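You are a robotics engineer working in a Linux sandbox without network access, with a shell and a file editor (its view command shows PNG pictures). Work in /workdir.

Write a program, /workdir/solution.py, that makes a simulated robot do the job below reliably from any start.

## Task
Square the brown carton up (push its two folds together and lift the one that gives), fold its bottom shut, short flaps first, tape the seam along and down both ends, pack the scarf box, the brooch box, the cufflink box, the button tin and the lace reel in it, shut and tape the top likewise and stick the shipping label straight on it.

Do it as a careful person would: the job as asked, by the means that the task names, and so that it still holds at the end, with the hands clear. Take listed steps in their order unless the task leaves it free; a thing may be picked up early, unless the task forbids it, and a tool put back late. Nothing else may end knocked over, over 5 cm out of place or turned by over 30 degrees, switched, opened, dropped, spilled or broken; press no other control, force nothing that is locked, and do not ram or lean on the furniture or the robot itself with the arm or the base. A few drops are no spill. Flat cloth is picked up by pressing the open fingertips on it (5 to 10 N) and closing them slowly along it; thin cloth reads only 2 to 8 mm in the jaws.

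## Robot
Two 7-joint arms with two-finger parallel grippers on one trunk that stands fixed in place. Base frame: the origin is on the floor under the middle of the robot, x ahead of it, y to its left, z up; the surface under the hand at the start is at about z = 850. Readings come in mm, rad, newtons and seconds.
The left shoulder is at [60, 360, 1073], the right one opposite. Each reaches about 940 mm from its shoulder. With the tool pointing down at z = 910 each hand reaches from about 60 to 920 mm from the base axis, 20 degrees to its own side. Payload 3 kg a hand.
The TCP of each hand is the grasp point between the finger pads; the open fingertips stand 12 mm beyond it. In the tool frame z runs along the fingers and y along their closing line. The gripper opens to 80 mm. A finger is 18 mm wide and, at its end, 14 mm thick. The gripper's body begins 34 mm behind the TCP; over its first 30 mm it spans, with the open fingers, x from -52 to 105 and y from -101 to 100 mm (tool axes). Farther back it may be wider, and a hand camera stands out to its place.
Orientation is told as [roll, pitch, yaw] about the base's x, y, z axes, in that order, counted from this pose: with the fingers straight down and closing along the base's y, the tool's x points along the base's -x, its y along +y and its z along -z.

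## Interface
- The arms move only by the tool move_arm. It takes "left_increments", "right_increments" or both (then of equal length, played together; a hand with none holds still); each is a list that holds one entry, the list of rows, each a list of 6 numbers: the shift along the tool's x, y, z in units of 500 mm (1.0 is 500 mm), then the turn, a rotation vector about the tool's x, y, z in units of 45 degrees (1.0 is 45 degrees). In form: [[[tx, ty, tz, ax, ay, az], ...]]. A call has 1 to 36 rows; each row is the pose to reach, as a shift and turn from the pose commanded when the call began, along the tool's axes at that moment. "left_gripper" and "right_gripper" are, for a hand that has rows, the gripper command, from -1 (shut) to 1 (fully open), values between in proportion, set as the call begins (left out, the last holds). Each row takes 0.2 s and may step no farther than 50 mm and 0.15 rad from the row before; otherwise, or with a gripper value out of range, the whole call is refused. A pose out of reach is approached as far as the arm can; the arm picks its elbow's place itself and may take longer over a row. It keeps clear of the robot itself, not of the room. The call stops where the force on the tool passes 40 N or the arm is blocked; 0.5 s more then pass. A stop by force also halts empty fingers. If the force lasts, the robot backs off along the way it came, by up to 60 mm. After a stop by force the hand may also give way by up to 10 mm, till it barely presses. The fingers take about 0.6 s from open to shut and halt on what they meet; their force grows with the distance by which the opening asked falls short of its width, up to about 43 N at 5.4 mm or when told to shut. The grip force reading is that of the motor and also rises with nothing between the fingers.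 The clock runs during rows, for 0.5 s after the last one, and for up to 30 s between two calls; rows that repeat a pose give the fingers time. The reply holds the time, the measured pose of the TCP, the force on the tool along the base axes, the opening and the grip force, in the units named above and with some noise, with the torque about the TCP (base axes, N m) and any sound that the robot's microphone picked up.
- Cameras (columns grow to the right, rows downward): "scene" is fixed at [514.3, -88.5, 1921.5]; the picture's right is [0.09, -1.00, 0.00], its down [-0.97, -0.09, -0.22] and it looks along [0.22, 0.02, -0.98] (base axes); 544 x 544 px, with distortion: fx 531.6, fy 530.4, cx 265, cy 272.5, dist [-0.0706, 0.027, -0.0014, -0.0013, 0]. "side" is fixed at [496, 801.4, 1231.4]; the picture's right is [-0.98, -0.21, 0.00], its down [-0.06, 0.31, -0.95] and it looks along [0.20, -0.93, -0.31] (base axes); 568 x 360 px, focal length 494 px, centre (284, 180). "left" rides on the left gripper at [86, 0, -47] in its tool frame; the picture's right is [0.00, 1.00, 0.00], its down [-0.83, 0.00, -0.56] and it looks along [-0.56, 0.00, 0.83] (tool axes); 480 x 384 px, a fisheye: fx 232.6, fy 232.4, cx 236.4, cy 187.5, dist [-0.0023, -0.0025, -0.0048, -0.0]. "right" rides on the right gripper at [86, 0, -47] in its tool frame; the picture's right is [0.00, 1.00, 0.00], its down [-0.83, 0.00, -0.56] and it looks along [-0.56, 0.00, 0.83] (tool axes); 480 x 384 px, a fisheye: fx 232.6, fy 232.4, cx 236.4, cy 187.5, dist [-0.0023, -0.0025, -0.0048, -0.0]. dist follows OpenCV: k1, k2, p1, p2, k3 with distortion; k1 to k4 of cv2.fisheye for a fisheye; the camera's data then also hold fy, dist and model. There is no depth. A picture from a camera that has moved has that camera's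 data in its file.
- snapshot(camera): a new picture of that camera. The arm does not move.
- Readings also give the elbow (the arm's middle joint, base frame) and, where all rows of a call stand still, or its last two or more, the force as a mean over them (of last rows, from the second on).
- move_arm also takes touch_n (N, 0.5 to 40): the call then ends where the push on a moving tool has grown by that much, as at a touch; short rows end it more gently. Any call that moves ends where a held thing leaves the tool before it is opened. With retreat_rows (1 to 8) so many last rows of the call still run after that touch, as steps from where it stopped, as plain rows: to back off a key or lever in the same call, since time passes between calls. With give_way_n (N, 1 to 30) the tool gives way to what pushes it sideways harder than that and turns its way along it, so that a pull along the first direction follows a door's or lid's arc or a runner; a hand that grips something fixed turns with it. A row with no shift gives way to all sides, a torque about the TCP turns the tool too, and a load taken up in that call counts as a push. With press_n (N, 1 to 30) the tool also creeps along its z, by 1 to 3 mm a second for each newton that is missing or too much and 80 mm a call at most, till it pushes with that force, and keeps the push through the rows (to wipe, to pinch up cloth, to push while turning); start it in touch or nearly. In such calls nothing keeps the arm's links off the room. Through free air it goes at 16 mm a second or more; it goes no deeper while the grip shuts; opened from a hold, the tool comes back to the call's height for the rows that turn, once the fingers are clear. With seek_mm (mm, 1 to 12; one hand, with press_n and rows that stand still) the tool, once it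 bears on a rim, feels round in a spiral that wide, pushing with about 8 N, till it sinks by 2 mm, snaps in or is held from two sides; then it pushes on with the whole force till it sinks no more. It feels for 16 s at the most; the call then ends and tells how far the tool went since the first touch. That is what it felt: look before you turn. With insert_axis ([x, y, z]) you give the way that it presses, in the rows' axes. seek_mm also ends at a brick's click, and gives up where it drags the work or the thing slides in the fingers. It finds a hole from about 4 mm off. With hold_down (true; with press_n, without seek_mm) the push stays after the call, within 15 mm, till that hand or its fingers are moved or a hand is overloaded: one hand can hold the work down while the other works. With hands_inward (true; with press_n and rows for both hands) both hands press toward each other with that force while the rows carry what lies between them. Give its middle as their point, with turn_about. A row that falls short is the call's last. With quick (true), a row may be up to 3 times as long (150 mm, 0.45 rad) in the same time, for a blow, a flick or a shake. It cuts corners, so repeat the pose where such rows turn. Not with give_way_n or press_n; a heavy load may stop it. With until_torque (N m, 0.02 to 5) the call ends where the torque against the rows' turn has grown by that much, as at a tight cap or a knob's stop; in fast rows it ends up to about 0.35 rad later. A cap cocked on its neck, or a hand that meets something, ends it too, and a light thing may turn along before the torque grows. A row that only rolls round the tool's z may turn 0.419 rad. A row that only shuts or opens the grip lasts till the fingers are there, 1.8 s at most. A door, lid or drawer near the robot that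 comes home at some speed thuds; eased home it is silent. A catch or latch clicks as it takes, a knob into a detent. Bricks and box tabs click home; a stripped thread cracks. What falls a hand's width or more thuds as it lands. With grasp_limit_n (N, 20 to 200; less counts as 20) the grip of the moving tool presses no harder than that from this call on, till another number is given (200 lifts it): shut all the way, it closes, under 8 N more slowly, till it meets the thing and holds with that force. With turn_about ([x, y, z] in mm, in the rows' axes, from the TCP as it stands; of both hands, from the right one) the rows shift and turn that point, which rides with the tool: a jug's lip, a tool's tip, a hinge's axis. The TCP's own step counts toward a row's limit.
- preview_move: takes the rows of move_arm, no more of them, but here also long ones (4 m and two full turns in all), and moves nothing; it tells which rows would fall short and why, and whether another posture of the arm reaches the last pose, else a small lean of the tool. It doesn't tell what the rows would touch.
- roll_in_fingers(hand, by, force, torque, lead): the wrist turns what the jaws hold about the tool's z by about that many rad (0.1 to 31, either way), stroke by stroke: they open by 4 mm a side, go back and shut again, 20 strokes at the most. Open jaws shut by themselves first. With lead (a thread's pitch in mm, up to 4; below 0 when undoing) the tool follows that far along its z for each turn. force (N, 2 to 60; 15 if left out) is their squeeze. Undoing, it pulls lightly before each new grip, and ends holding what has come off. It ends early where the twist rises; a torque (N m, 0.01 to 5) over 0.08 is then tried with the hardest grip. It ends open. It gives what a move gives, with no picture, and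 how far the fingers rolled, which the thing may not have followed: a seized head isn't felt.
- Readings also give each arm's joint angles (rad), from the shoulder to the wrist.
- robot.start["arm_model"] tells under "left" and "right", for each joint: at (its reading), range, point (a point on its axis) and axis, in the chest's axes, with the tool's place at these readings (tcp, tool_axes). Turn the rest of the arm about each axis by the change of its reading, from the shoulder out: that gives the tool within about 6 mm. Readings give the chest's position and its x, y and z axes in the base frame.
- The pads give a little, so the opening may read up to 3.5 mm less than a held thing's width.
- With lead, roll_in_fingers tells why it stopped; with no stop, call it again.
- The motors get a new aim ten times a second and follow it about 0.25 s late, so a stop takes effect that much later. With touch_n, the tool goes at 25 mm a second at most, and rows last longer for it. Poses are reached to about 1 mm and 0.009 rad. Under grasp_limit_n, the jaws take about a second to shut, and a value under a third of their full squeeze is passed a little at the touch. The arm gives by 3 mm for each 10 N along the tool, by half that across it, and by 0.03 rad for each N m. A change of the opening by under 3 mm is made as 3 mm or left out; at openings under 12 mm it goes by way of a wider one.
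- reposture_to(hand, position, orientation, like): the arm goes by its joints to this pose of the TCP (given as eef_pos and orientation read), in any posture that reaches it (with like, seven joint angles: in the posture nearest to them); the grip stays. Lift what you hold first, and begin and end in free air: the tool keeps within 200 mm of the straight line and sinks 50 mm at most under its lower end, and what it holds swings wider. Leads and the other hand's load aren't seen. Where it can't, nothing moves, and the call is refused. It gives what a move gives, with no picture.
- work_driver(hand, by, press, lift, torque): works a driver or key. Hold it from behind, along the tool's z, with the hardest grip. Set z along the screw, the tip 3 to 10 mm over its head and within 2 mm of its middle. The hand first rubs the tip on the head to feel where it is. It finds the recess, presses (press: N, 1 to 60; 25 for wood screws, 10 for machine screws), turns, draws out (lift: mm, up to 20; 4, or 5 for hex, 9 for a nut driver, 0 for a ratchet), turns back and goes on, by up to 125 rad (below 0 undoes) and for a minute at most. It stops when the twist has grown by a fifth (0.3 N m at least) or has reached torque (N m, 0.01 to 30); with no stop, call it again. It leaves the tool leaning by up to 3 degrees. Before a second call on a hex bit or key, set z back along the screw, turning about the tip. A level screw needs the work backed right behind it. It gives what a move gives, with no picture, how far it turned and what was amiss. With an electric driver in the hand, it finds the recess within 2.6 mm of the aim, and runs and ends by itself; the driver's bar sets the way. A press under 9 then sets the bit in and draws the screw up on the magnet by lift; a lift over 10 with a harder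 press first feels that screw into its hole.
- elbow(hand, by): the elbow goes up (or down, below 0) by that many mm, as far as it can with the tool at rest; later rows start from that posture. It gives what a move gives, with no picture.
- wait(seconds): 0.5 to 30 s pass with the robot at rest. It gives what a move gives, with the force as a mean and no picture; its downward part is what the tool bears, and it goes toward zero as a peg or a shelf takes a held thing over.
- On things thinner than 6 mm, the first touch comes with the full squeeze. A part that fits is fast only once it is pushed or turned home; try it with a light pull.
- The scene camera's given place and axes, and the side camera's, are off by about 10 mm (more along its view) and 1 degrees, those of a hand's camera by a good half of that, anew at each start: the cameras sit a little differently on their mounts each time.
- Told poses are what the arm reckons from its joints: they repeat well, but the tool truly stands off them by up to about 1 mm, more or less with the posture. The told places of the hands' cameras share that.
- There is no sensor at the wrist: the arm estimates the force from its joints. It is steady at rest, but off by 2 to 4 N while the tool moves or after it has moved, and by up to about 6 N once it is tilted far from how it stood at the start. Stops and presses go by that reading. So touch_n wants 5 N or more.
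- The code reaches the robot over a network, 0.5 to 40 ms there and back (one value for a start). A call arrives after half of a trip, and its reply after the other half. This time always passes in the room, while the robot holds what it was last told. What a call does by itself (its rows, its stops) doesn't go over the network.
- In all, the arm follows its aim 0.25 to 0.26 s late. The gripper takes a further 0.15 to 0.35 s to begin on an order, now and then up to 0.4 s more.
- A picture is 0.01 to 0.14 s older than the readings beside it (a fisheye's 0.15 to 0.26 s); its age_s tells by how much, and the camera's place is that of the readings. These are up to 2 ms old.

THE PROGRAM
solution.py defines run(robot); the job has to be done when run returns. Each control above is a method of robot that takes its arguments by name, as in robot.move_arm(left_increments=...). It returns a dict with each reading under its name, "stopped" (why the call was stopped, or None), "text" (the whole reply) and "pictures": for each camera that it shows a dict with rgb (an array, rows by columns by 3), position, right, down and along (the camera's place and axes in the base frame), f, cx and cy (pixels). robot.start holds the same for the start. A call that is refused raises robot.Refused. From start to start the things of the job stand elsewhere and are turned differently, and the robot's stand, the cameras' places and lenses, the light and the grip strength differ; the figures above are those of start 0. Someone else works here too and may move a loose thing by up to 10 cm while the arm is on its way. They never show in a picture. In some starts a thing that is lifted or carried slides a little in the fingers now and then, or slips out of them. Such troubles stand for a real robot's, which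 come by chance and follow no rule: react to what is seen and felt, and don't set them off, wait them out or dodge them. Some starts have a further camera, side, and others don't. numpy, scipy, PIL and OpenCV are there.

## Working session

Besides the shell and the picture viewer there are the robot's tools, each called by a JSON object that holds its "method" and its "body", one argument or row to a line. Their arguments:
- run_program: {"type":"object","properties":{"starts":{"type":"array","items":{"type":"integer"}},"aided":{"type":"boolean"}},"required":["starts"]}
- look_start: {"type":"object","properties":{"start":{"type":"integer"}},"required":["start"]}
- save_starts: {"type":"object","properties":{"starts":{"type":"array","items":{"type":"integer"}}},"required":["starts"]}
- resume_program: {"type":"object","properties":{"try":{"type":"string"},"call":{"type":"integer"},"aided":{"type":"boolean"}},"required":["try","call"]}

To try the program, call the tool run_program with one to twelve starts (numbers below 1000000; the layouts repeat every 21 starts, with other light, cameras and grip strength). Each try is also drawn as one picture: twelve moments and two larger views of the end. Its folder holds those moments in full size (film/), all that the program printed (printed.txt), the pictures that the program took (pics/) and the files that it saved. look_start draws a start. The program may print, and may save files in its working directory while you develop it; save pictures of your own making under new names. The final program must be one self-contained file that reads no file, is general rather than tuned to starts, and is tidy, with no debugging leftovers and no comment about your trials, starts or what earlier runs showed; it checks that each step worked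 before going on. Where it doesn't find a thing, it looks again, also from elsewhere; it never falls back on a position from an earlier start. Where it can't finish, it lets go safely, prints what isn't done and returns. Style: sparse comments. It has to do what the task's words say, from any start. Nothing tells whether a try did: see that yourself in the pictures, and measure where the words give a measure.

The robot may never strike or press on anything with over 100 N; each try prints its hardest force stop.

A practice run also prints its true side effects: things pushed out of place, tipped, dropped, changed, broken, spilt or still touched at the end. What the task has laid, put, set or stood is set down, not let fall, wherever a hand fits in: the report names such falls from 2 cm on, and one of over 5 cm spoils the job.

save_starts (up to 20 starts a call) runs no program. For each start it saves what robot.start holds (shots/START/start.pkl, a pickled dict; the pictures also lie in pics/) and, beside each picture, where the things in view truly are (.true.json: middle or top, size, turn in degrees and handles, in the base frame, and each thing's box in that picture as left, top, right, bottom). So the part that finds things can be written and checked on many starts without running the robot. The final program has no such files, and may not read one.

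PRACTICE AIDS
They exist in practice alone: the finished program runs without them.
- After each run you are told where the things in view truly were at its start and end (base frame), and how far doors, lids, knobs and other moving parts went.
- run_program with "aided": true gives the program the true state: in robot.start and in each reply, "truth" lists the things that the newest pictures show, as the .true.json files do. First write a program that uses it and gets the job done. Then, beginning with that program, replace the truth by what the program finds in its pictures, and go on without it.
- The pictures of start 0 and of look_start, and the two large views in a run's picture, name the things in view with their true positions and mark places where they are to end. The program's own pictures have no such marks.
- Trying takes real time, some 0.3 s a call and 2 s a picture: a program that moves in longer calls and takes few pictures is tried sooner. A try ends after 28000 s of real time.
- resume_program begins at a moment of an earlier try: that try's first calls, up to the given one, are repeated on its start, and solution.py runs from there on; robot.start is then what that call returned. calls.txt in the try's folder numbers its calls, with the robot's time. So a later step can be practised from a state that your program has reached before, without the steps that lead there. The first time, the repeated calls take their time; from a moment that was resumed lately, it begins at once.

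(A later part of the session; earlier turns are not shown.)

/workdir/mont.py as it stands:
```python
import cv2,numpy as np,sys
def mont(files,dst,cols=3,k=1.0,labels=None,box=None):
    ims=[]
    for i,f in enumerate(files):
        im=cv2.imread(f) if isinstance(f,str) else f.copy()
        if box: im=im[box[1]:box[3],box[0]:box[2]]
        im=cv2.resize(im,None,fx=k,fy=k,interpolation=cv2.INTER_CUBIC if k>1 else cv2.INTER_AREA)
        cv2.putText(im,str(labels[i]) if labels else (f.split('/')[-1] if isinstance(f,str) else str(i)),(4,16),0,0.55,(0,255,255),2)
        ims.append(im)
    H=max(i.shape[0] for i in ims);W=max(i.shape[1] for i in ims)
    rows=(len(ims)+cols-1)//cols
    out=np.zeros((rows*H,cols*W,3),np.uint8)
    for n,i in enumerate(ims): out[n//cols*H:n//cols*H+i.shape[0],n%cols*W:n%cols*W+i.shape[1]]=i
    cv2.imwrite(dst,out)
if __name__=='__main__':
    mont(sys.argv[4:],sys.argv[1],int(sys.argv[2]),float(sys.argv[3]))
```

View /workdir/v/a.png

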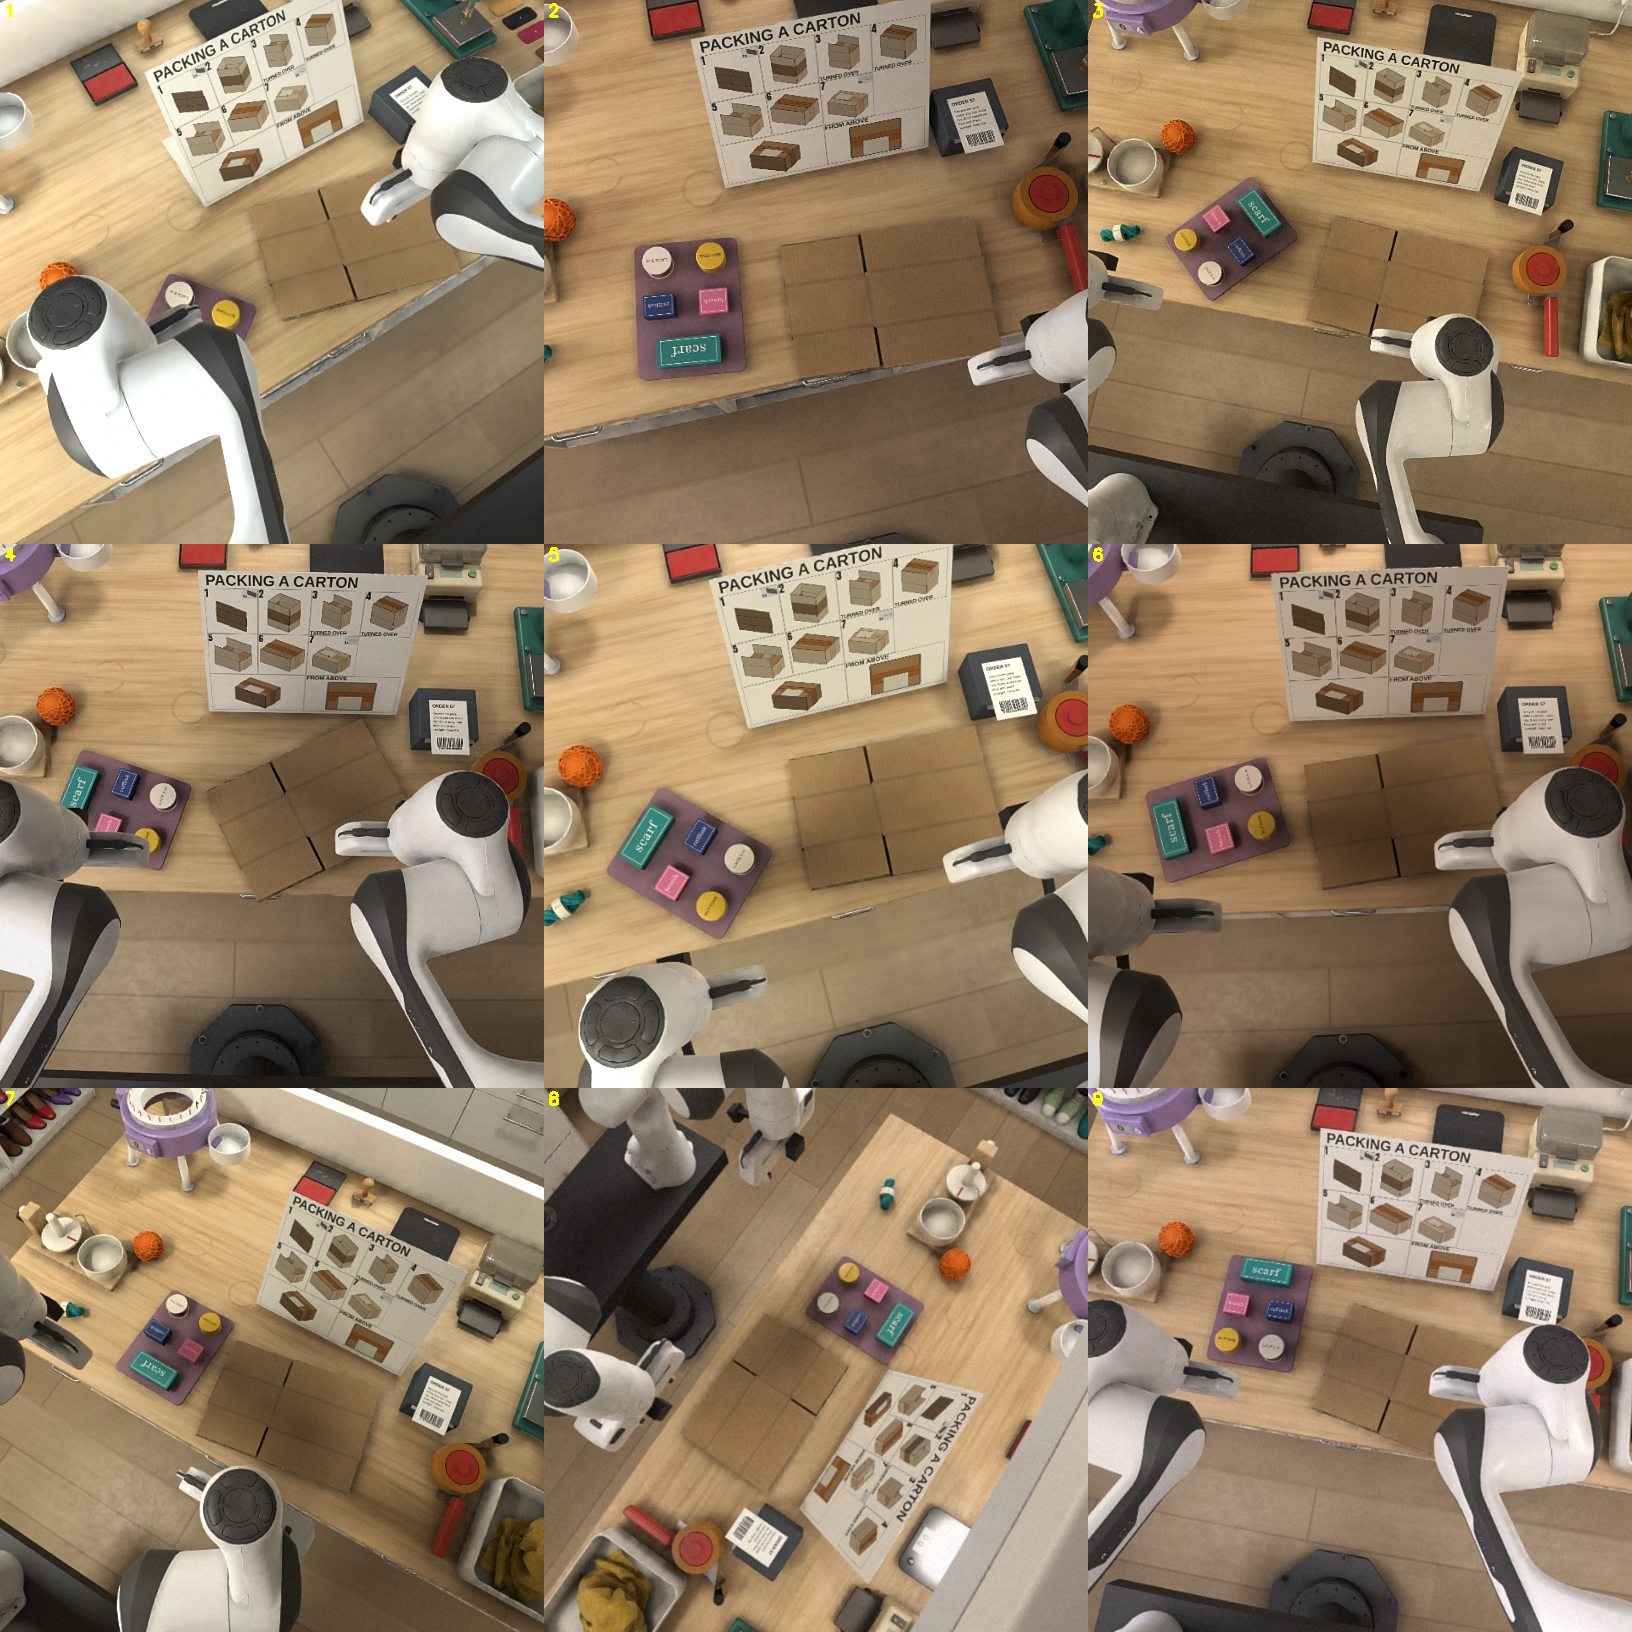

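View /workdir/v/b.png

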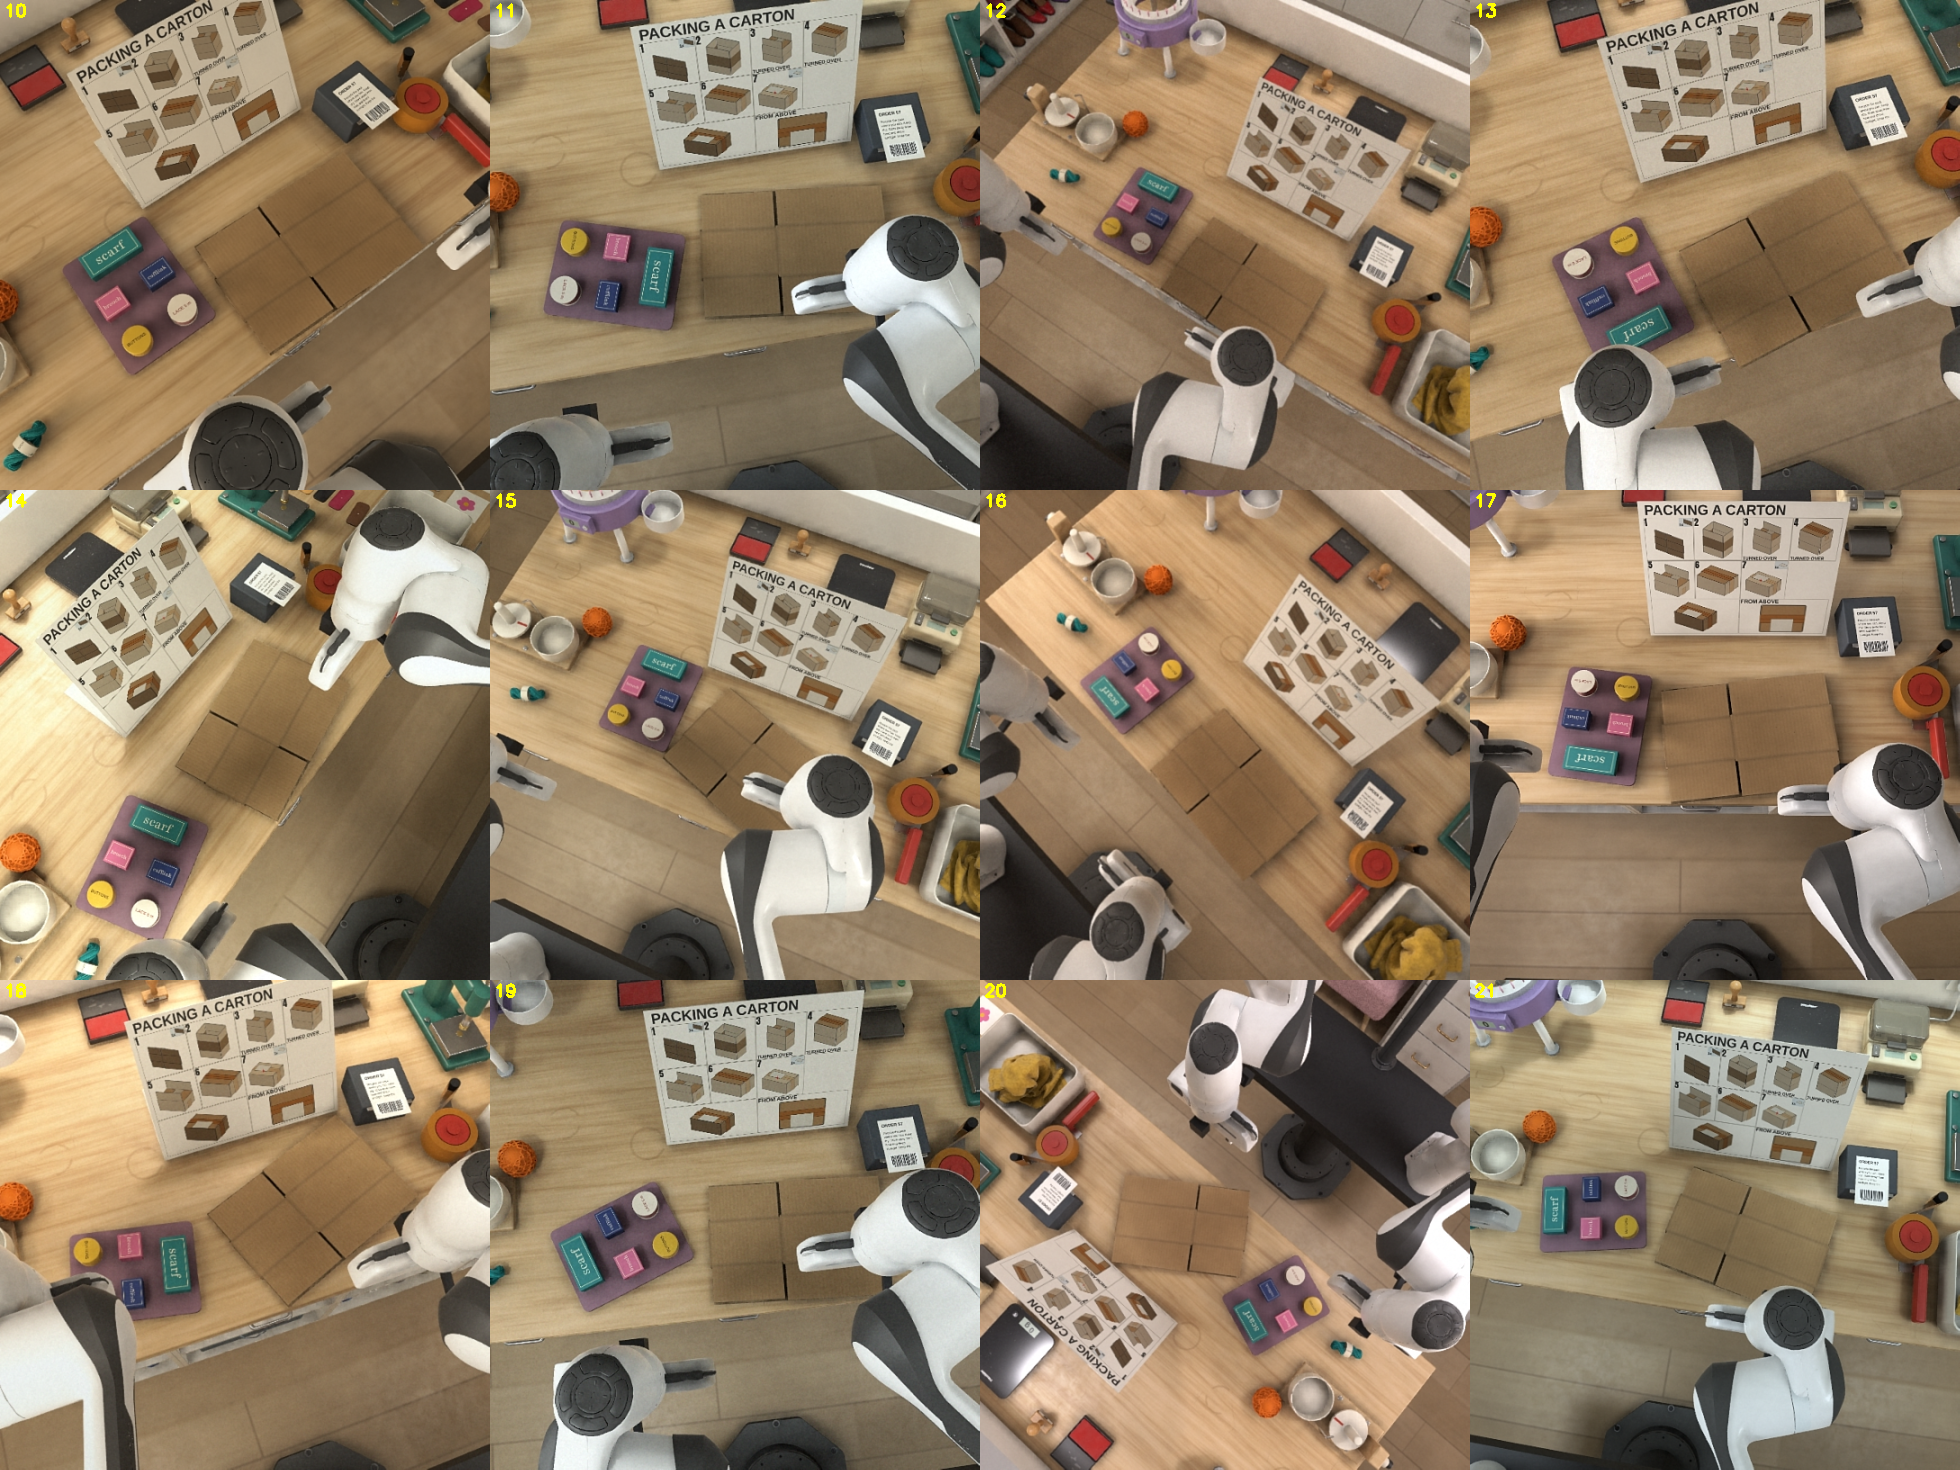

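```bash
cd /workdir; python3 -c "
import json,pickle,glob
names=set()
for i in range(23):
    T={}
    for f in glob.glob(f'shots/{i}/pics/*.true.json'):
        for t in json.load(open(f))['things']: T[t['name']]=t
    d=pickle.load(open(f'shots/{i}/start.pkl','rb'))
    names|=set(T)
    c=T.get('brown carton',{});l=T.get('shipping label',{});w=T.get('brown carton back wall',{});b=T.get('scarf box',{})
    print(i,c.get('centre'),c.get('yaw'),'BW',w.get('pivot'),w.get('axis'),w.get('now'),'L',l.get('centre'),l.get('yaw'),'S',b.get('centre'),b.get('yaw'),len(d['pictures']),d['left_eef_pos'],d['right_eef_pos'],d['chest position'])
    for n in T:
        if 'tape' in n: print(T[n])
print(names)
"; cat shots/0/pics/000_side.true.json | python3 -c "
import json,sys
for t in json.load(sys.stdin)['things']: print(t['name'])"; pip list 2>/dev/null
```

```text
0 [748.0, -86.0, 852.0] -102.0 BW [694.0, -340.0, 859.0] [-0.98, 0.21, 0.0] 178.0 L [895.0, -419.0, 925.0] -88.0 S [729.0, 293.0, 872.0] 11.0 4 [468.6, 257.0, 1178.5] [564.2, -200.5, 1124.0] [0.1, 0.0, 1073.0]
1 [735.0, -85.0, 852.0] -106.0 BW [663.0, -335.0, 859.0] [-0.96, 0.28, 0.0] 178.0 L [871.0, -428.0, 925.0] -84.0 S [646.0, 304.0, 872.0] 36.0 4 [621.7, 293.2, 1148.0] [646.9, -185.6, 1108.0] [0.1, -0.1, 1073.0]
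2 [715.0, -15.0, 852.0] -95.0 BW [695.0, -274.0, 859.0] [-1.0, 0.08, 0.0] 178.0 L [984.0, -318.0, 925.0] -89.0 S [686.0, 278.0, 872.0] 83.0 4 [344.1, 668.9, 1104.1] [517.9, -212.2, 1124.3] [-0.1, -0.0, 1073.1]
3 [681.0, -115.0, 852.0] -95.0 BW [661.0, -374.0, 859.0] [-1.0, 0.08, 0.0] 178.0 L [938.0, -438.0, 925.0] -97.0 S [782.0, 151.0, 872.0] -132.0 4 [531.1, 294.0, 1153.2] [532.9, -241.7, 1098.6] [-0.1, -0.0, 1073.0]
4 [692.0, -41.0, 852.0] -63.0 BW [809.0, -273.0, 859.0] [-0.89, -0.45, 0.0] 178.0 L [880.0, -378.0, 925.0] -90.0 S [742.0, 366.0, 872.0] -17.0 4 [574.7, 237.4, 1178.7] [600.8, -212.2, 1144.9] [-0.1, -0.1, 1072.9]
5 None None BW [704.0, -307.0, 859.0] [-1.0, 0.07, 0.0] 178.0 L [865.0, -373.0, 925.0] -93.0 S [768.0, 333.0, 872.0] -44.0 4 [483.2, 253.1, 1140.1] [554.0, -191.5, 1153.8] [-0.1, -0.2, 1073.1]
6 [725.0, -89.0, 852.0] -83.0 BW [758.0, -347.0, 859.0] [-0.99, -0.13, 0.0] 178.0 L [874.0, -426.0, 925.0] -91.0 S [711.0, 286.0, 872.0] 16.0 4 [509.8, 201.9, 1181.3] [580.9, -264.8, 1149.8] [-0.0, 0.0, 1073.2]
7 [714.0, 26.0, 852.0] -82.0 BW [753.0, -231.0, 859.0] [-0.99, -0.15, 0.0] 178.0 L [881.0, -328.0, 925.0] -89.0 S [653.0, 274.0, 872.0] 89.0 4 [550.1, 342.2, 1170.2] [478.0, -82.4, 1145.0] [0.1, 0.1, 1073.0]
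8 [720.0, 5.0, 852.0] -90.0 BW [720.0, -255.0, 859.0] [-1.0, 0.0, 0.0] 178.0 L [884.0, -332.0, 925.0] -90.0 S [885.0, 260.0, 872.0] -90.0 4 [499.6, 345.8, 1127.3] [584.4, -185.0, 1126.8] [-0.1, -0.1, 1073.2]
9 [711.0, -20.0, 852.0] -101.0 BW [661.0, -275.0, 859.0] [-0.98, 0.19, 0.0] 178.0 L [902.0, -324.0, 925.0] -95.0 S [885.0, 260.0, 872.0] -90.0 4 [577.5, 282.4, 1116.8] [636.5, -197.2, 1097.1] [0.0, -0.0, 1073.0]
10 [683.0, 20.0, 852.0] -92.0 BW [674.0, -240.0, 859.0] [-1.0, 0.03, 0.0] 178.0 L [843.0, -321.0, 925.0] -87.0 S [885.0, 260.0, 872.0] -90.0 4 [461.7, 270.2, 1192.3] [492.7, -165.3, 1150.9] [0.1, 0.1, 1073.0]
11 [730.0, -5.0, 852.0] -97.0 BW [699.0, -263.0, 859.0] [-0.99, 0.12, 0.0] 178.0 L [904.0, -316.0, 925.0] -90.0 S [708.0, 193.0, 872.0] 163.0 4 [438.4, 271.7, 1170.1] [581.0, -111.4, 1113.6] [-0.2, -0.1, 1073.0]
12 [721.0, -29.0, 852.0] -92.0 BW [710.0, -289.0, 859.0] [-1.0, 0.04, 0.0] 178.0 L [944.0, -378.0, 925.0] -90.0 S [840.0, 250.0, 872.0] -87.0 4 [524.6, 300.3, 1141.6] [516.5, -186.8, 1112.4] [-0.0, -0.0, 1072.9]
13 [667.0, 2.0, 852.0] -81.0 BW [710.0, -254.0, 859.0] [-0.99, -0.16, 0.0] 178.0 L [897.0, -322.0, 925.0] -92.0 S [645.0, 240.0, 872.0] 100.0 4 [519.4, 234.3, 1091.4] [539.0, -166.6, 1120.1] [0.0, 0.0, 1073.1]
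14 [693.0, -78.0, 852.0] -82.0 BW [727.0, -336.0, 859.0] [-0.99, -0.13, 0.0] 178.0 L [884.0, -432.0, 925.0] -90.0 S [742.0, 167.0, 872.0] -165.0 4 [515.1, 323.9, 1184.1] [599.2, -211.4, 1184.8] [-0.0, -0.1, 1072.9]
15 [746.0, 73.0, 852.0] -109.0 BW [660.0, -173.0, 859.0] [-0.94, 0.33, 0.0] 178.0 L [894.0, -270.0, 925.0] -98.0 S [885.0, 310.0, 872.0] -90.0 4 [490.7, 381.0, 1141.9] [621.3, -107.7, 1152.4] [0.1, -0.0, 1073.0]
16 [675.0, 57.0, 852.0] -94.0 BW [657.0, -202.0, 859.0] [-1.0, 0.07, 0.0] 178.0 L [861.0, -274.0, 925.0] -87.0 S [614.0, 379.0, 872.0] 85.0 4 [508.2, 341.4, 1147.8] [408.9, -38.2, 1091.2] [-0.1, -0.1, 1073.0]
17 [687.0, 13.0, 852.0] -84.0 BW [715.0, -246.0, 859.0] [-0.99, -0.11, 0.0] 178.0 L [910.0, -328.0, 925.0] -87.0 S [638.0, 273.0, 872.0] 83.0 4 [576.9, 372.6, 1137.0] [516.5, -177.5, 1126.7] [0.0, -0.1, 1073.2]
18 [710.0, -34.0, 852.0] -69.0 BW [804.0, -277.0, 859.0] [-0.93, -0.36, 0.0] 178.0 L [903.0, -324.0, 925.0] -95.0 S [698.0, 203.0, 872.0] 169.0 4 [585.1, 380.3, 1159.7] [509.8, -118.5, 1147.7] [0.1, 0.1, 1073.0]
19 None None BW [683.0, -229.0, 859.0] [-1.0, 0.06, 0.0] 178.0 L [852.0, -272.0, 925.0] -89.0 S [691.0, 403.0, 872.0] 21.0 4 [461.2, 246.8, 1156.7] [593.5, -79.7, 1187.1] [0.1, -0.0, 1073.0]
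20 [680.0, -52.0, 852.0] -56.0 BW [826.0, -268.0, 859.0] [-0.83, -0.56, 0.0] 178.0 L [884.0, -432.0, 925.0] -90.0 S [794.0, 205.0, 872.0] -110.0 4 [616.3, 321.6, 1156.0] [529.2, -161.0, 1182.5] [0.0, -0.1, 1072.9]
21 [748.0, -86.0, 852.0] -102.0 BW [694.0, -340.0, 859.0] [-0.98, 0.21, 0.0] 178.0 L [895.0, -420.0, 925.0] -88.0 S [729.0, 293.0, 872.0] 11.0 4 [624.3, 311.7, 1179.6] [531.3, -197.3, 1102.0] [-0.0, 0.0, 1072.9]
22 None None BW [663.0, -335.0, 859.0] [-0.96, 0.28, 0.0] 178.0 L [871.0, -429.0, 925.0] -84.0 S [646.0, 304.0, 872.0] 36.0 4 [482.9, 193.2, 1120.2] [461.6, -225.7, 1108.5] [-0.0, -0.1, 1073.0]
{'brown carton back bottom flap', 'brown carton front bottom flap', 'brown carton back wall', 'scarf box', 'button tin', 'cufflink box', 'brown carton right top flap', 'shipping label', 'brown carton left wall', 'brooch box', 'brown carton left bottom flap', 'skein', 'brown carton right wall', 'brown carton', 'brown carton back top flap', 'brown carton left top flap', 'brown carton front top flap', 'brown carton right bottom flap', 'order board', 'lace reel', 'brown carton inside'}
brown carton
scarf box
brown carton inside
brooch box
cufflink box
button tin
lace reel
shipping label
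brown carton back bottom flap
brown carton back wall
brown carton front bottom flap
brown carton left bottom flap
brown carton back top flap
brown carton left wall
brown carton front top flap
brown carton left top flap
```

```bash
mkdir -p /workdir/src && cd /workdir && cat > src/a_base.py <<'E'
import math

import cv2
import numpy as np
from scipy.optimize import least_squares
from scipy.spatial.transform import Rotation, Slerp

X, Y, Z = np.eye(3)
DOWN = np.diag([-1.0, 1.0, -1.0])
HANDS = ("left", "right")


class Failed(Exception):
    pass


def vec(*a):
    return np.array(a, float)


def unit(v):
    return np.asarray(v, float) / np.linalg.norm(v)


def rot(axis, deg):
    return Rotation.from_rotvec(unit(axis) * math.radians(deg)).as_matrix()


def rotvec(R):
    return Rotation.from_matrix(R).as_rotvec()


def wrap(deg, period=360.0):
    return (deg + period / 2) % period - period / 2


def pose(p=(0, 0, 0), R=np.eye(3)):
    T = np.eye(4)
    T[:3, :3], T[:3, 3] = R, p
    return T


def inv(T):
    return pose(-T[:3, :3].T @ T[:3, 3], T[:3, :3].T)


def apply(T, pts):
    return np.asarray(pts, float) @ T[:3, :3].T + T[:3, 3]


def shifted(T, d):
    return pose(T[:3, 3] + d, T[:3, :3])


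def aim(z, x):
    """Tool axes with the fingers along z and the camera side towards x."""
    z = unit(z)
    x = unit(x - np.dot(x, z) * z)
    return np.column_stack([x, np.cross(z, x), z])


def turned(T, point, axis, deg):
    R = rot(axis, deg)
    return pose(point - R @ point, R) @ T


def blend(A, B, t):
    R = A[:3, :3] @ Rotation.from_rotvec(t * rotvec(A[:3, :3].T @ B[:3, :3])).as_matrix()
    return pose(A[:3, 3] + t * (B[:3, 3] - A[:3, 3]), R)


def gap(A, B):
    return np.linalg.norm(A[:3, 3] - B[:3, 3]), np.linalg.norm(rotvec(A[:3, :3].T @ B[:3, :3]))


class Arms:
    """Moves both hands through poses given in the base frame."""

    def __init__(self, robot):
        self.robot = robot
        self.last = robot.start
        self.cmd = {h: self.at(h) for h in HANDS}

    def at(self, hand):
        R = Rotation.from_euler("xyz", self.last[hand + "_orientation"]).as_matrix()
        return pose(self.last[hand + "_eef_pos"], R @ DOWN)

    def force(self, hand):
        return np.array(self.last[hand + "_force"])

    def width(self, hand):
        return self.last[hand + "_grip_width"]

    def joints(self, hand):
        return np.array(self.last[hand + "_joint angles"])

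    def sync(self, *hands):
        for h in hands or HANDS:
            self.cmd[h] = self.at(h)

    def play(self, rows, grips=None, **options):
        args = dict(options)
        for h, poses in rows.items():
            back = inv(self.cmd[h])
            steps = [back @ T for T in poses]
            args[h + "_increments"] = [[[*map(float, S[:3, 3] / 500), *map(float, rotvec(S[:3, :3]) / (math.pi / 4))]
                                        for S in steps]]
            if grips and grips.get(h) is not None:
                args[h + "_gripper"] = float(np.clip(grips[h] / 40 - 1, -1, 1))
        self.last = self.robot.move_arm(**args)
        for h, poses in rows.items():
            self.cmd[h] = self.at(h) if self.last["stopped"] else poses[-1]
        return self.last["stopped"]

    def move(self, left=None, right=None, step=40.0, turn=0.13, grips=None, hold=0, **options):
        """Goes through the given poses; returns why it stopped, or None."""
        ways = {h: [w] if isinstance(w, np.ndarray) else list(w)
                for h, w in zip(HANDS, (left, right)) if w is not None}
        count = max(map(len, ways.values()))
        ways = {h: [self.cmd[h]] + w + w[-1:] * (count - len(w)) for h, w in ways.items()}
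        rows = {h: [] for h in ways}
        for i in range(count):
            gaps = [gap(w[i], w[i + 1]) for w in ways.values()]
            n = max(1, *(math.ceil(max(d / step, a / turn) - 1e-6) for d, a in gaps))
            for h, w in ways.items():
                rows[h] += [blend(w[i], w[i + 1], (k + 1) / n) for k in range(n)]
        rows = {h: r + r[-1:] * hold for h, r in rows.items()}
        total = len(next(iter(rows.values())))
        for i in range(0, total, 36):
            stop = self.play({h: r[i:i + 36] for h, r in rows.items()}, grips if i == 0 else None, **options)
            if stop:
                return stop
        return None

    def go(self, hand, way, grip=None, **options):
        return self.move(**{hand: way}, grips={hand: grip}, **options)

    def grip(self, hand, width, **options):
        self.go(hand, self.cmd[hand], grip=width, hold=3, **options)
        return self.width(hand)

    def reposture(self, hand, T, like=None):
        angles = Rotation.from_matrix(T[:3, :3] @ DOWN).as_euler("xyz")
        args = {} if like is None else {"like": [float(q) for q in like]}
        self.last = self.robot.reposture_to(hand=hand, position=T[:3, 3].tolist(), orientation=angles.tolist(), **args)
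        self.sync(hand)

    def look(self, camera):
        self.last = self.robot.snapshot(camera=camera)
        return self.last["pictures"][camera]
E
cat > src/dbg.py <<'E'


import pickle, time
np.set_printoptions(precision=1, suppress=True, linewidth=200)
_n = [0]


def keep(A, camera, name=None):
    pic = A.look(camera)
    _n[0] += 1
    name = name or f"p{_n[0]:02d}_{camera}"
    pickle.dump({"pic": pic, "state": {k: v for k, v in A.last.items() if k != "pictures"}}, open(name + ".pkl", "wb"))
    cv2.imwrite(name + ".png", pic["rgb"][:, :, ::-1])
    return pic


def truth(A):
    return {t["name"].replace("brown carton", "c").replace("bottom", "b").replace("top", "t").replace(" flap", ""): t for t in (A.last.get("truth") or [])}


def tell(A, tag=""):
    s = f"[{tag}] t={A.last['clock']:.1f} stop={A.last['stopped']}"
    for h in HANDS:
        d = A.at(h)[:3, 3] - A.cmd[h][:3, 3]
        s += f" | {h[0]} {A.at(h)[:3, 3]} e{d} a{gap(A.at(h), A.cmd[h])[1]:.2f} F{A.force(h)} w{A.width(h):.1f}"
    for line in A.last["text"].split("\n"):
        if "sound" in line or "heard" in line: s += " " + line
    print(s)


def tt(A):
    T = truth(A)
    print("    ", " ".join(f"{k[2:]}={v['now']:.0f}" for k, v in sorted(T.items()) if "now" in v), {k: T["c"][k] for k in ("centre", "yaw", "tilt")} if "c" in T else "")
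E
cat > build.sh <<'E'
#!/bin/bash
cd /workdir; cat src/[a-z]_*.py src/dbg.py "$@" > solution.py; python3 -m py_compile solution.py
E
chmod +x build.sh; mkdir -p exp; cat > exp/e1.py <<'E'


def cam_pose(target, dist, az, el):
    d = vec(math.cos(math.radians(el))*math.cos(math.radians(az)), math.cos(math.radians(el))*math.sin(math.radians(az)), -math.sin(math.radians(el)))
    c = target - d*dist
    h = vec(math.cos(math.radians(az)), math.sin(math.radians(az)), 0)
    side = np.cross(Z, h)
    z = rot(side, 34.1) @ d
    R = aim(z, rot(side, 90) @ z)
    return pose(c - R @ vec(86, 0, -47), R)


def run(robot):
    A = Arms(robot)
    print(robot.start.keys())
    g = vec(790, -520, 880)
    A.go("right", pose(vec(600, -450, 1120), DOWN))
    print(A.last["text"], A.last.keys(), A.last.get("pictures", {}).keys())
    for k, (t, d, az, el) in enumerate([(g, 260, 0, 89), (g+vec(50,0,0), 190, 0, 89), (g+vec(-80,-20,0), 200, 0, 89), (g+vec(40,0,0), 240, -70, 60),(g+vec(40,0,0), 240, -90, 40), (g+vec(-40,0,0), 240, -70, 45), (g+vec(0,0,0), 280, 0, 45), (g+vec(30,0,0), 260, 70, 60),
           (vec(870,-419,925), 200, 0, 80), (vec(870,-419,910), 220, -30, 35), (vec(1000,-100,950), 260, 0, 45)]):
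        T = cam_pose(t, d, az, el)
        A.go("right", T)
        tell(A, k)
        keep(A, "right")
    keep(A, "scene")
    print(A.last.get("truth"))
E
./build.sh exp/e1.py
```

```text
(no output)
```

{"method": "run_program", "body": {
  "starts": [0],
  "aided": true
}}

```text
start 0: the program ran to its end; ended at 25 s after 24 calls; force stops 0; side effects: none; picture: runs/003_start0/film.png
truly, at the start (base frame, mm): brown carton middle [748.0, -86.0, 852.0], turned -102.0 degrees; scarf box middle [729.0, 293.0, 872.0], turned 11.0 degrees; brown carton inside top [705.0, -77.0, 928.0], turned -102.0 degrees; brooch box middle [698.0, 201.0, 871.0], turned 11.0 degrees; cufflink box middle [793.0, 219.0, 873.0], turned 11.0 degrees; button tin middle [715.0, 119.0, 873.0], turned 11.0 degrees; lace reel middle [809.0, 138.0, 873.0], turned 11.0 degrees; shipping label middle [895.0, -419.0, 925.0], turned -88.0 degrees; brown carton back bottom flap middle [630.0, -214.0, 861.0], turned to 0.0 degrees (shut 90.0, open 0.0); brown carton back wall middle [717.0, -232.0, 861.0], turned to 178.0 degrees (shut 90.0, open 0.0); brown carton front bottom flap middle [661.0, -67.0, 852.0], turned to 0.0 degrees (shut 90.0, open 0.0); brown carton left bottom flap middle [672.0, -34.0, 858.0], turned to 0.0 degrees (shut 90.0, open 0.0); brown carton back top flap middle [804.0, -251.0, 861.0], turned to 0.0 degrees (shut 90.0, open 0.0); brown carton left wall middle [756.0, -51.0, 858.0], turned to 2.0 degrees (shut 90.0, open 0.0); brown carton front top flap middle [835.0, -104.0, 852.0], turned to 0.0 degrees (shut 90.0, open 0.0); brown carton left top flap middle [839.0, -69.0, 858.0], turned to 0.0 degrees (shut 90.0, open 0.0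)
truly, at the end (base frame, mm): brown carton middle [748.0, -86.0, 852.0], turned -102.0 degrees; scarf box middle [729.0, 293.0, 872.0], turned 11.0 degrees; brown carton inside top [705.0, -77.0, 928.0], turned -102.0 degrees; brooch box middle [698.0, 201.0, 871.0], turned 11.0 degrees; cufflink box middle [793.0, 219.0, 873.0], turned 11.0 degrees; button tin middle [715.0, 119.0, 873.0], turned 11.0 degrees; lace reel middle [809.0, 138.0, 873.0], turned 11.0 degrees; shipping label middle [895.0, -419.0, 925.0], turned -88.0 degrees; brown carton left wall middle [756.0, -51.0, 858.0], turned to 2.0 degrees (shut 90.0, open 0.0); brown carton left bottom flap middle [672.0, -34.0, 858.0], turned to 0.0 degrees (shut 90.0, open 0.0); brown carton left top flap middle [839.0, -69.0, 858.0], turned to 0.0 degrees (shut 90.0, open 0.0); brown carton front bottom flap middle [661.0, -67.0, 852.0], turned to 0.0 degrees (shut 90.0, open 0.0); brown carton front top flap middle [835.0, -104.0, 852.0], turned to 0.0 degrees (shut 90.0, open 0.0); brown carton back wall middle [717.0, -232.0, 861.0], turned to 178.0 degrees (shut 90.0, open 0.0); brown carton back bottom flap middle [630.0, -214.0, 861.0], turned to 0.0 degrees (shut 90.0, open 0.0); brown carton back top flap middle [804.0, -251.0, 861.0], turned to 0.0 degrees (shut 90.0, open 0.0)
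truly, parts that move: brown carton back bottom flap turns from 90 (shut) to 0 (open) degrees: 0 at the start, 0 to 0 on the way, 0 at the end; brown carton back wall turns from 90 (shut) to 0 (open) degrees: 178 at the start, 178 to 178 on the way, 178 at the end; brown carton front bottom flap turns from 90 (shut) to 0 (open) degrees: 0 at the start, 0 to 0 on the way, 0 at the end; brown carton left bottom flap turns from 90 (shut) to 0 (open) degrees: 0 at the start, 0 to 0 on the way, 0 at the end; brown carton back top flap turns from 90 (shut) to 0 (open) degrees: 0 at the start, 0 to 0 on the way, 0 at the end; brown carton left wall turns from 90 (shut) to 0 (open) degrees: 2 at the start, 2 to 2 on the way, 2 at the end; brown carton front top flap turns from 90 (shut) to 0 (open) degrees: 0 at the start, 0 to 0 on the way, 0 at the end; brown carton left top flap turns from 90 (shut) to 0 (open) degrees: 0 at the start, 0 to 0 on the way, 0 at the end
0, 928.0], 'size': [208.0, 138.0], 'yaw': -102.0}, {'name': 'brooch box', 'centre': [698.0, 201.0, 871.0], 'size': [50.0, 45.0, 26.0], 'yaw': 11.0, 'tilt': 0, 'foot_top_z': [858.0, 884.0]}, {'name': 'cufflink box', 'centre': [793.0, 219.0, 873.0], 'size': [55.0, 40.0, 30.0], 'yaw': 11.0, 'tilt': 0, 'foot_top_z': [858.0, 888.0]}, {'name': 'button tin', 'centre': [715.0, 119.0, 873.0], 'size': [52.0, 52.0, 30.0], 'yaw': 11.0, 'tilt': 0, 'foot_top_z': [858.0, 888.0]}, {'name': 'lace reel', 'centre': [809.0, 138.0, 873.0], 'size': [52.0, 52.0, 30.0], 'yaw': 11.0, 'tilt': 0, 'foot_top_z': [858.0, 888.0]}, {'name': 'shipping label', 'centre': [895.0, -419.0, 925.0], 'size': [76.0, 114.0, 0.0], 'yaw': -88.0, 'tilt': 0, 'foot_top_z': [924.0, 926.0]}, {'name': 'brown carton left wall', 'centre': [756.0, -51.0, 858.0], 'moves':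 'turns', 'axis': [-0.98, 0.21, 0.0], 'pivot': [740.0, -125.0, 859.0], 'now': 2.0, 'shut_open': [90.0, 0.0]}, {'name': 'brown carton left bottom flap', 'centre': [672.0, -34.0, 858.0], 'handles': [[638.0, -51.0, 859.0]], 'moves': 'turns', 'axis': [-0.21, -0.98, 0.03], 'pivot': [710.0, -42.0, 858.0], 'now': 0.0, 'shut_open': [90.0, 0.0]}, {'name': 'brown carton left top flap', 'centre': [839.0, -69.0, 858.0], 'handles': [[868.0, -75.0, 858.0]], 'moves': 'turns', 'axis': [0.21, 0.98, -0.03], 'pivot': [801.0, -61.0, 858.0], 'now': 0.0, 'shut_open': [90.0, 0.0]}, {'name': 'brown carton front bottom flap', 'centre': [661.0, -67.0, 852.0], 'handles': [[640.0, -26.0, 852.0]], 'moves': 'turns', 'axis': [0.21, 0.98, 0.0], 'pivot': [699.0, -75.0, 852.0], 'now': 0.0, 'shut_open': [90.0, 0.0]}, {'name': 'brown carton front top flap', 'centre': [835.0, -104.0, 852.0], 'handles': [[864.0, -111.0, 852.0]], 'moves': 'turns', 'axis': [-0.21, -0.98, 0.0], 'pivot': [798.0, -96.0, 852.0], 'now': 0.0, 'shut_open': [90.0, 0.0]}, {'name': 'brown carton back wall', 'centre': [717.0, -232.0, 861.0], 'moves': 'turns', 'axis': [-0.98, 0.21, 0.0], 'pivot': [694.0, -340.0, 859.0], 'now': 178.0, 'shut_open': [90.0, 0.0]}, {'name': 'brown carton back bottom flap', 'centre': [630.0, -214.0, 861.0], 'handles': [[594.0, -243.0, 861.0]], 'moves': 'turns', 'axis': [-0.21, -0.98, 0.0], 'pivot': [667.0, -222.0, 861.0], 'now': 0.0, 'shut_open': [90.0, 0.0]}, {'name': 'brown carton back top flap', 'centre': [804.0, -251.0, 861.0], 'handles': [[833.0, -257.0, 861.0]], 'moves': 'turns', 'axis': [0.21, 0.98, 0.0], 'pivot': [766.0, -243.0, 861.0], 'now': 0.0, 'shut_open': [90.0, 0.0]}]
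```

```bash
cd /workdir; ls runs/003_start0 runs/003_start0/pics; head -50 runs/003_start0/printed.txt | cut -c1-260; cat runs/003_start0/calls.txt | head -5; python3 mont.py v/a.png 3 1.35 runs/003_start0/p0[1-9]_right.png
```

```text
runs/003_start0:
calls.txt
film
film.png
p01_right.pkl
p01_right.png
p02_right.pkl
p02_right.png
p03_right.pkl
p03_right.png
p04_right.pkl
p04_right.png
p05_right.pkl
p05_right.png
p06_right.pkl
p06_right.png
p07_right.pkl
p07_right.png
p08_right.pkl
p08_right.png
p09_right.pkl
p09_right.png
p10_right.pkl
p10_right.png
p11_right.pkl
p11_right.png
p12_scene.pkl
p12_scene.png
pics
printed.txt
solution.py

runs/003_start0/pics:
000_left.json
000_left.png
000_right.json
000_right.png
000_scene.json
000_scene.png
000_side.json
000_side.png
004_right.json
004_right.png
006_right.json
006_right.png
008_right.json
008_right.png
011_right.json
011_right.png
013_right.json
013_right.png
015_right.json
015_right.png
018_right.json
018_right.png
020_right.json
020_right.png
023_right.json
023_right.png
025_right.json
025_right.png
027_right.json
027_right.png
028_scene.json
028_scene.png
dict_keys(['stopped', 'text', 'clock', 'left_eef_pos', 'left_orientation', 'left_force', 'left_torque', 'left_grip_width', 'left_grasp_force', 'left_joint angles', 'left_elbow', 'right_eef_pos', 'right_orientation', 'right_force', 'right_torque', 'right_grip_w
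clock: 2.7
left_eef_pos: [468.7, 257.0, 1178.5]
left_orientation: [0.0, 0.002, 0.001]
left_force: [1.0, 0.3, -0.7]
left_torque: [-0.1, 0.09, -0.04]
left_grip_width: 80.1
left_grasp_force: 0.0
left_joint angles: [0.087, -0.442, 0.133, 2.241, 0.059, 1.34, 0.195]
left_elbow: [-2.1, 353.9, 1394.0]
right_eef_pos: [600.2, -449.0, 1120.6]
right_orientation: [0.0, 0.0, 0.002]
right_force: [-0.1, 0.2, 1.5]
right_torque: [0.08, -0.01, -0.03]
right_grip_width: 80.1
right_grasp_force: 0.0
right_joint angles: [-0.007, -0.033, -0.154, 1.979, -0.007, 1.197, -0.161]
right_elbow: [131.1, -373.2, 1392.1]
right joints allow a turn about the tool's z of: [2.094, -3.491]
chest position: [0.1, 0.0, 1073.0]
chest axes: [[1.0, 0.0, 0.0], [0.0, 1.0, 0.0], [0.0, 0.0, 1.0]] dict_keys(['stopped', 'text', 'clock', 'left_eef_pos', 'left_orientation', 'left_force', 'left_torque', 'left_grip_width', 'left_grasp_force', 'left_joint angles', 'left_elbow', 'right_eef_pos', '
[0] t=5.3 stop=None | l [ 468.6  257.  1178.5] e[0. 0. 0.] a0.00 F[-0.3 -0.8 -1.3] w80.1 | r [ 740.1 -492.8 1080.1] e[-91.7  27.2  26.5] a0.23 F[-1.   1.7  0.7] w80.1
[1] t=6.2 stop=None | l [ 468.9  256.8 1178.5] e[ 0.3 -0.2  0. ] a0.00 F[ 1.   2.5 -0.9] w80.1 | r [ 742.  -493.5 1077.3] e[-141.1   26.5   93.7] a0.23 F[-0.2  0.4  0.3] w80.1
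[2] t=8.2 stop=None | l [ 468.6  256.6 1178.5] e[ 0.  -0.4  0. ] a0.00 F[0.  1.4 0.8] w80.1 | r [ 612.4 -512.7 1057.3] e[-140.5   27.3   63.7] a0.23 F[-1.6  0.9 -0.2] w80.1
[3] t=10.9 stop=None | l [ 468.6  256.9 1178.6] e[ 0.  -0.1  0.1] a0.00 F[ 0.1 -0.2 -1.4] w80.1 | r [ 666.5 -457.  1112.9] e[-150.6   27.7   78.1] a0.23 F[-0.3 -0.6  0.7] w80.1
[4] t=12.2 stop=None | l [ 468.7  256.8 1178.6] e[ 0.1 -0.2  0.1] a0.00 F[ 1.5 -0.7 -0.8] w80.1 | r [ 683.8 -404.8 1093.7] e[-146.2   26.9   81.1] a0.23 F[ 0.2 -1.1  1.1] w80.1
[5] t=13.3 stop=None | l [ 468.9  257.  1178.4] e[ 0.3  0.  -0.1] a0.00 F[ 1.1 -1.4 -1.5] w80.1 | r [ 578.8 -420.4 1076.4] e[-145.1   27.8   56.6] a0.23 F[ 1.1 -0.9  2.3] w80.1
[6] t=16.0 stop=None | l [ 468.6  256.7 1178.6] e[ 0.  -0.3  0.1] a0.00 F[ 0.3 -1.7 -0.2] w80.1 | r [ 534.3 -492.6 1095.7] e[-151.    27.4   47.6] a0.22 F[1.6 0.5 2.2] w80.1
[7] t=18.5 stop=None | l [ 468.5  257.  1178.6] e[-0.1  0.   0.1] a0.00 F[ 0.2 -0.7 -0.8] w80.1 | r [ 648.6 -536.9 1125.9] e[-155.1   27.8   73.8] a0.23 F[0.8 1.  2.4] w80.1
[8] t=21.2 stop=None | l [ 468.7  257.1 1178.5] e[0.1 0.1 0. ] a0.00 F[ 0.3 -0.1  0.6] w80.1 | r [ 739.6 -391.4 1138.6] e[-155.    27.6   94.7] a0.23 F[-1.6  1.6  2. ] w80.1
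[9] t=23.3 stop=None | l [ 468.7  256.8 1178.4] e[ 0.1 -0.2 -0.1] a0.00 F[ 0.7  0.7 -0.1] w80.1 | r [ 650.3 -350.1 1096. ] e[-147.7   27.3   73. ] a0.23 F[ 0.6 -0.5  3.3] w80.1
[10] t=25.5 stop=None | l [ 468.5  256.8 1178.6] e[-0.1 -0.2  0.1] a0.00 F[0.  0.8 0.7] w80.1 | r [ 741.2  -72.9 1200.4] e[-168.3   27.1   96.4] a0.22 F[0.  0.7 3. ] w80.1
[{'name': 'brown carton', 'centre': [748.0, -86.0, 852.0], 'size': [220.0, 101.0, 4.0], 'yaw': -102.0, 'tilt': 0, 'foot_top_z': [850.0, 853.0]}, {'name': 'scarf box', 'centre': [729.0, 293.0, 872.0], 'size': [110.0, 50.0, 28.0], 'yaw': 11.0, 'tilt': 0, 'foot_t
1 2.7 s move_arm
2 5.3 s move_arm
3 5.3 s snapshot
4 6.2 s move_arm
5 6.2 s snapshot
```

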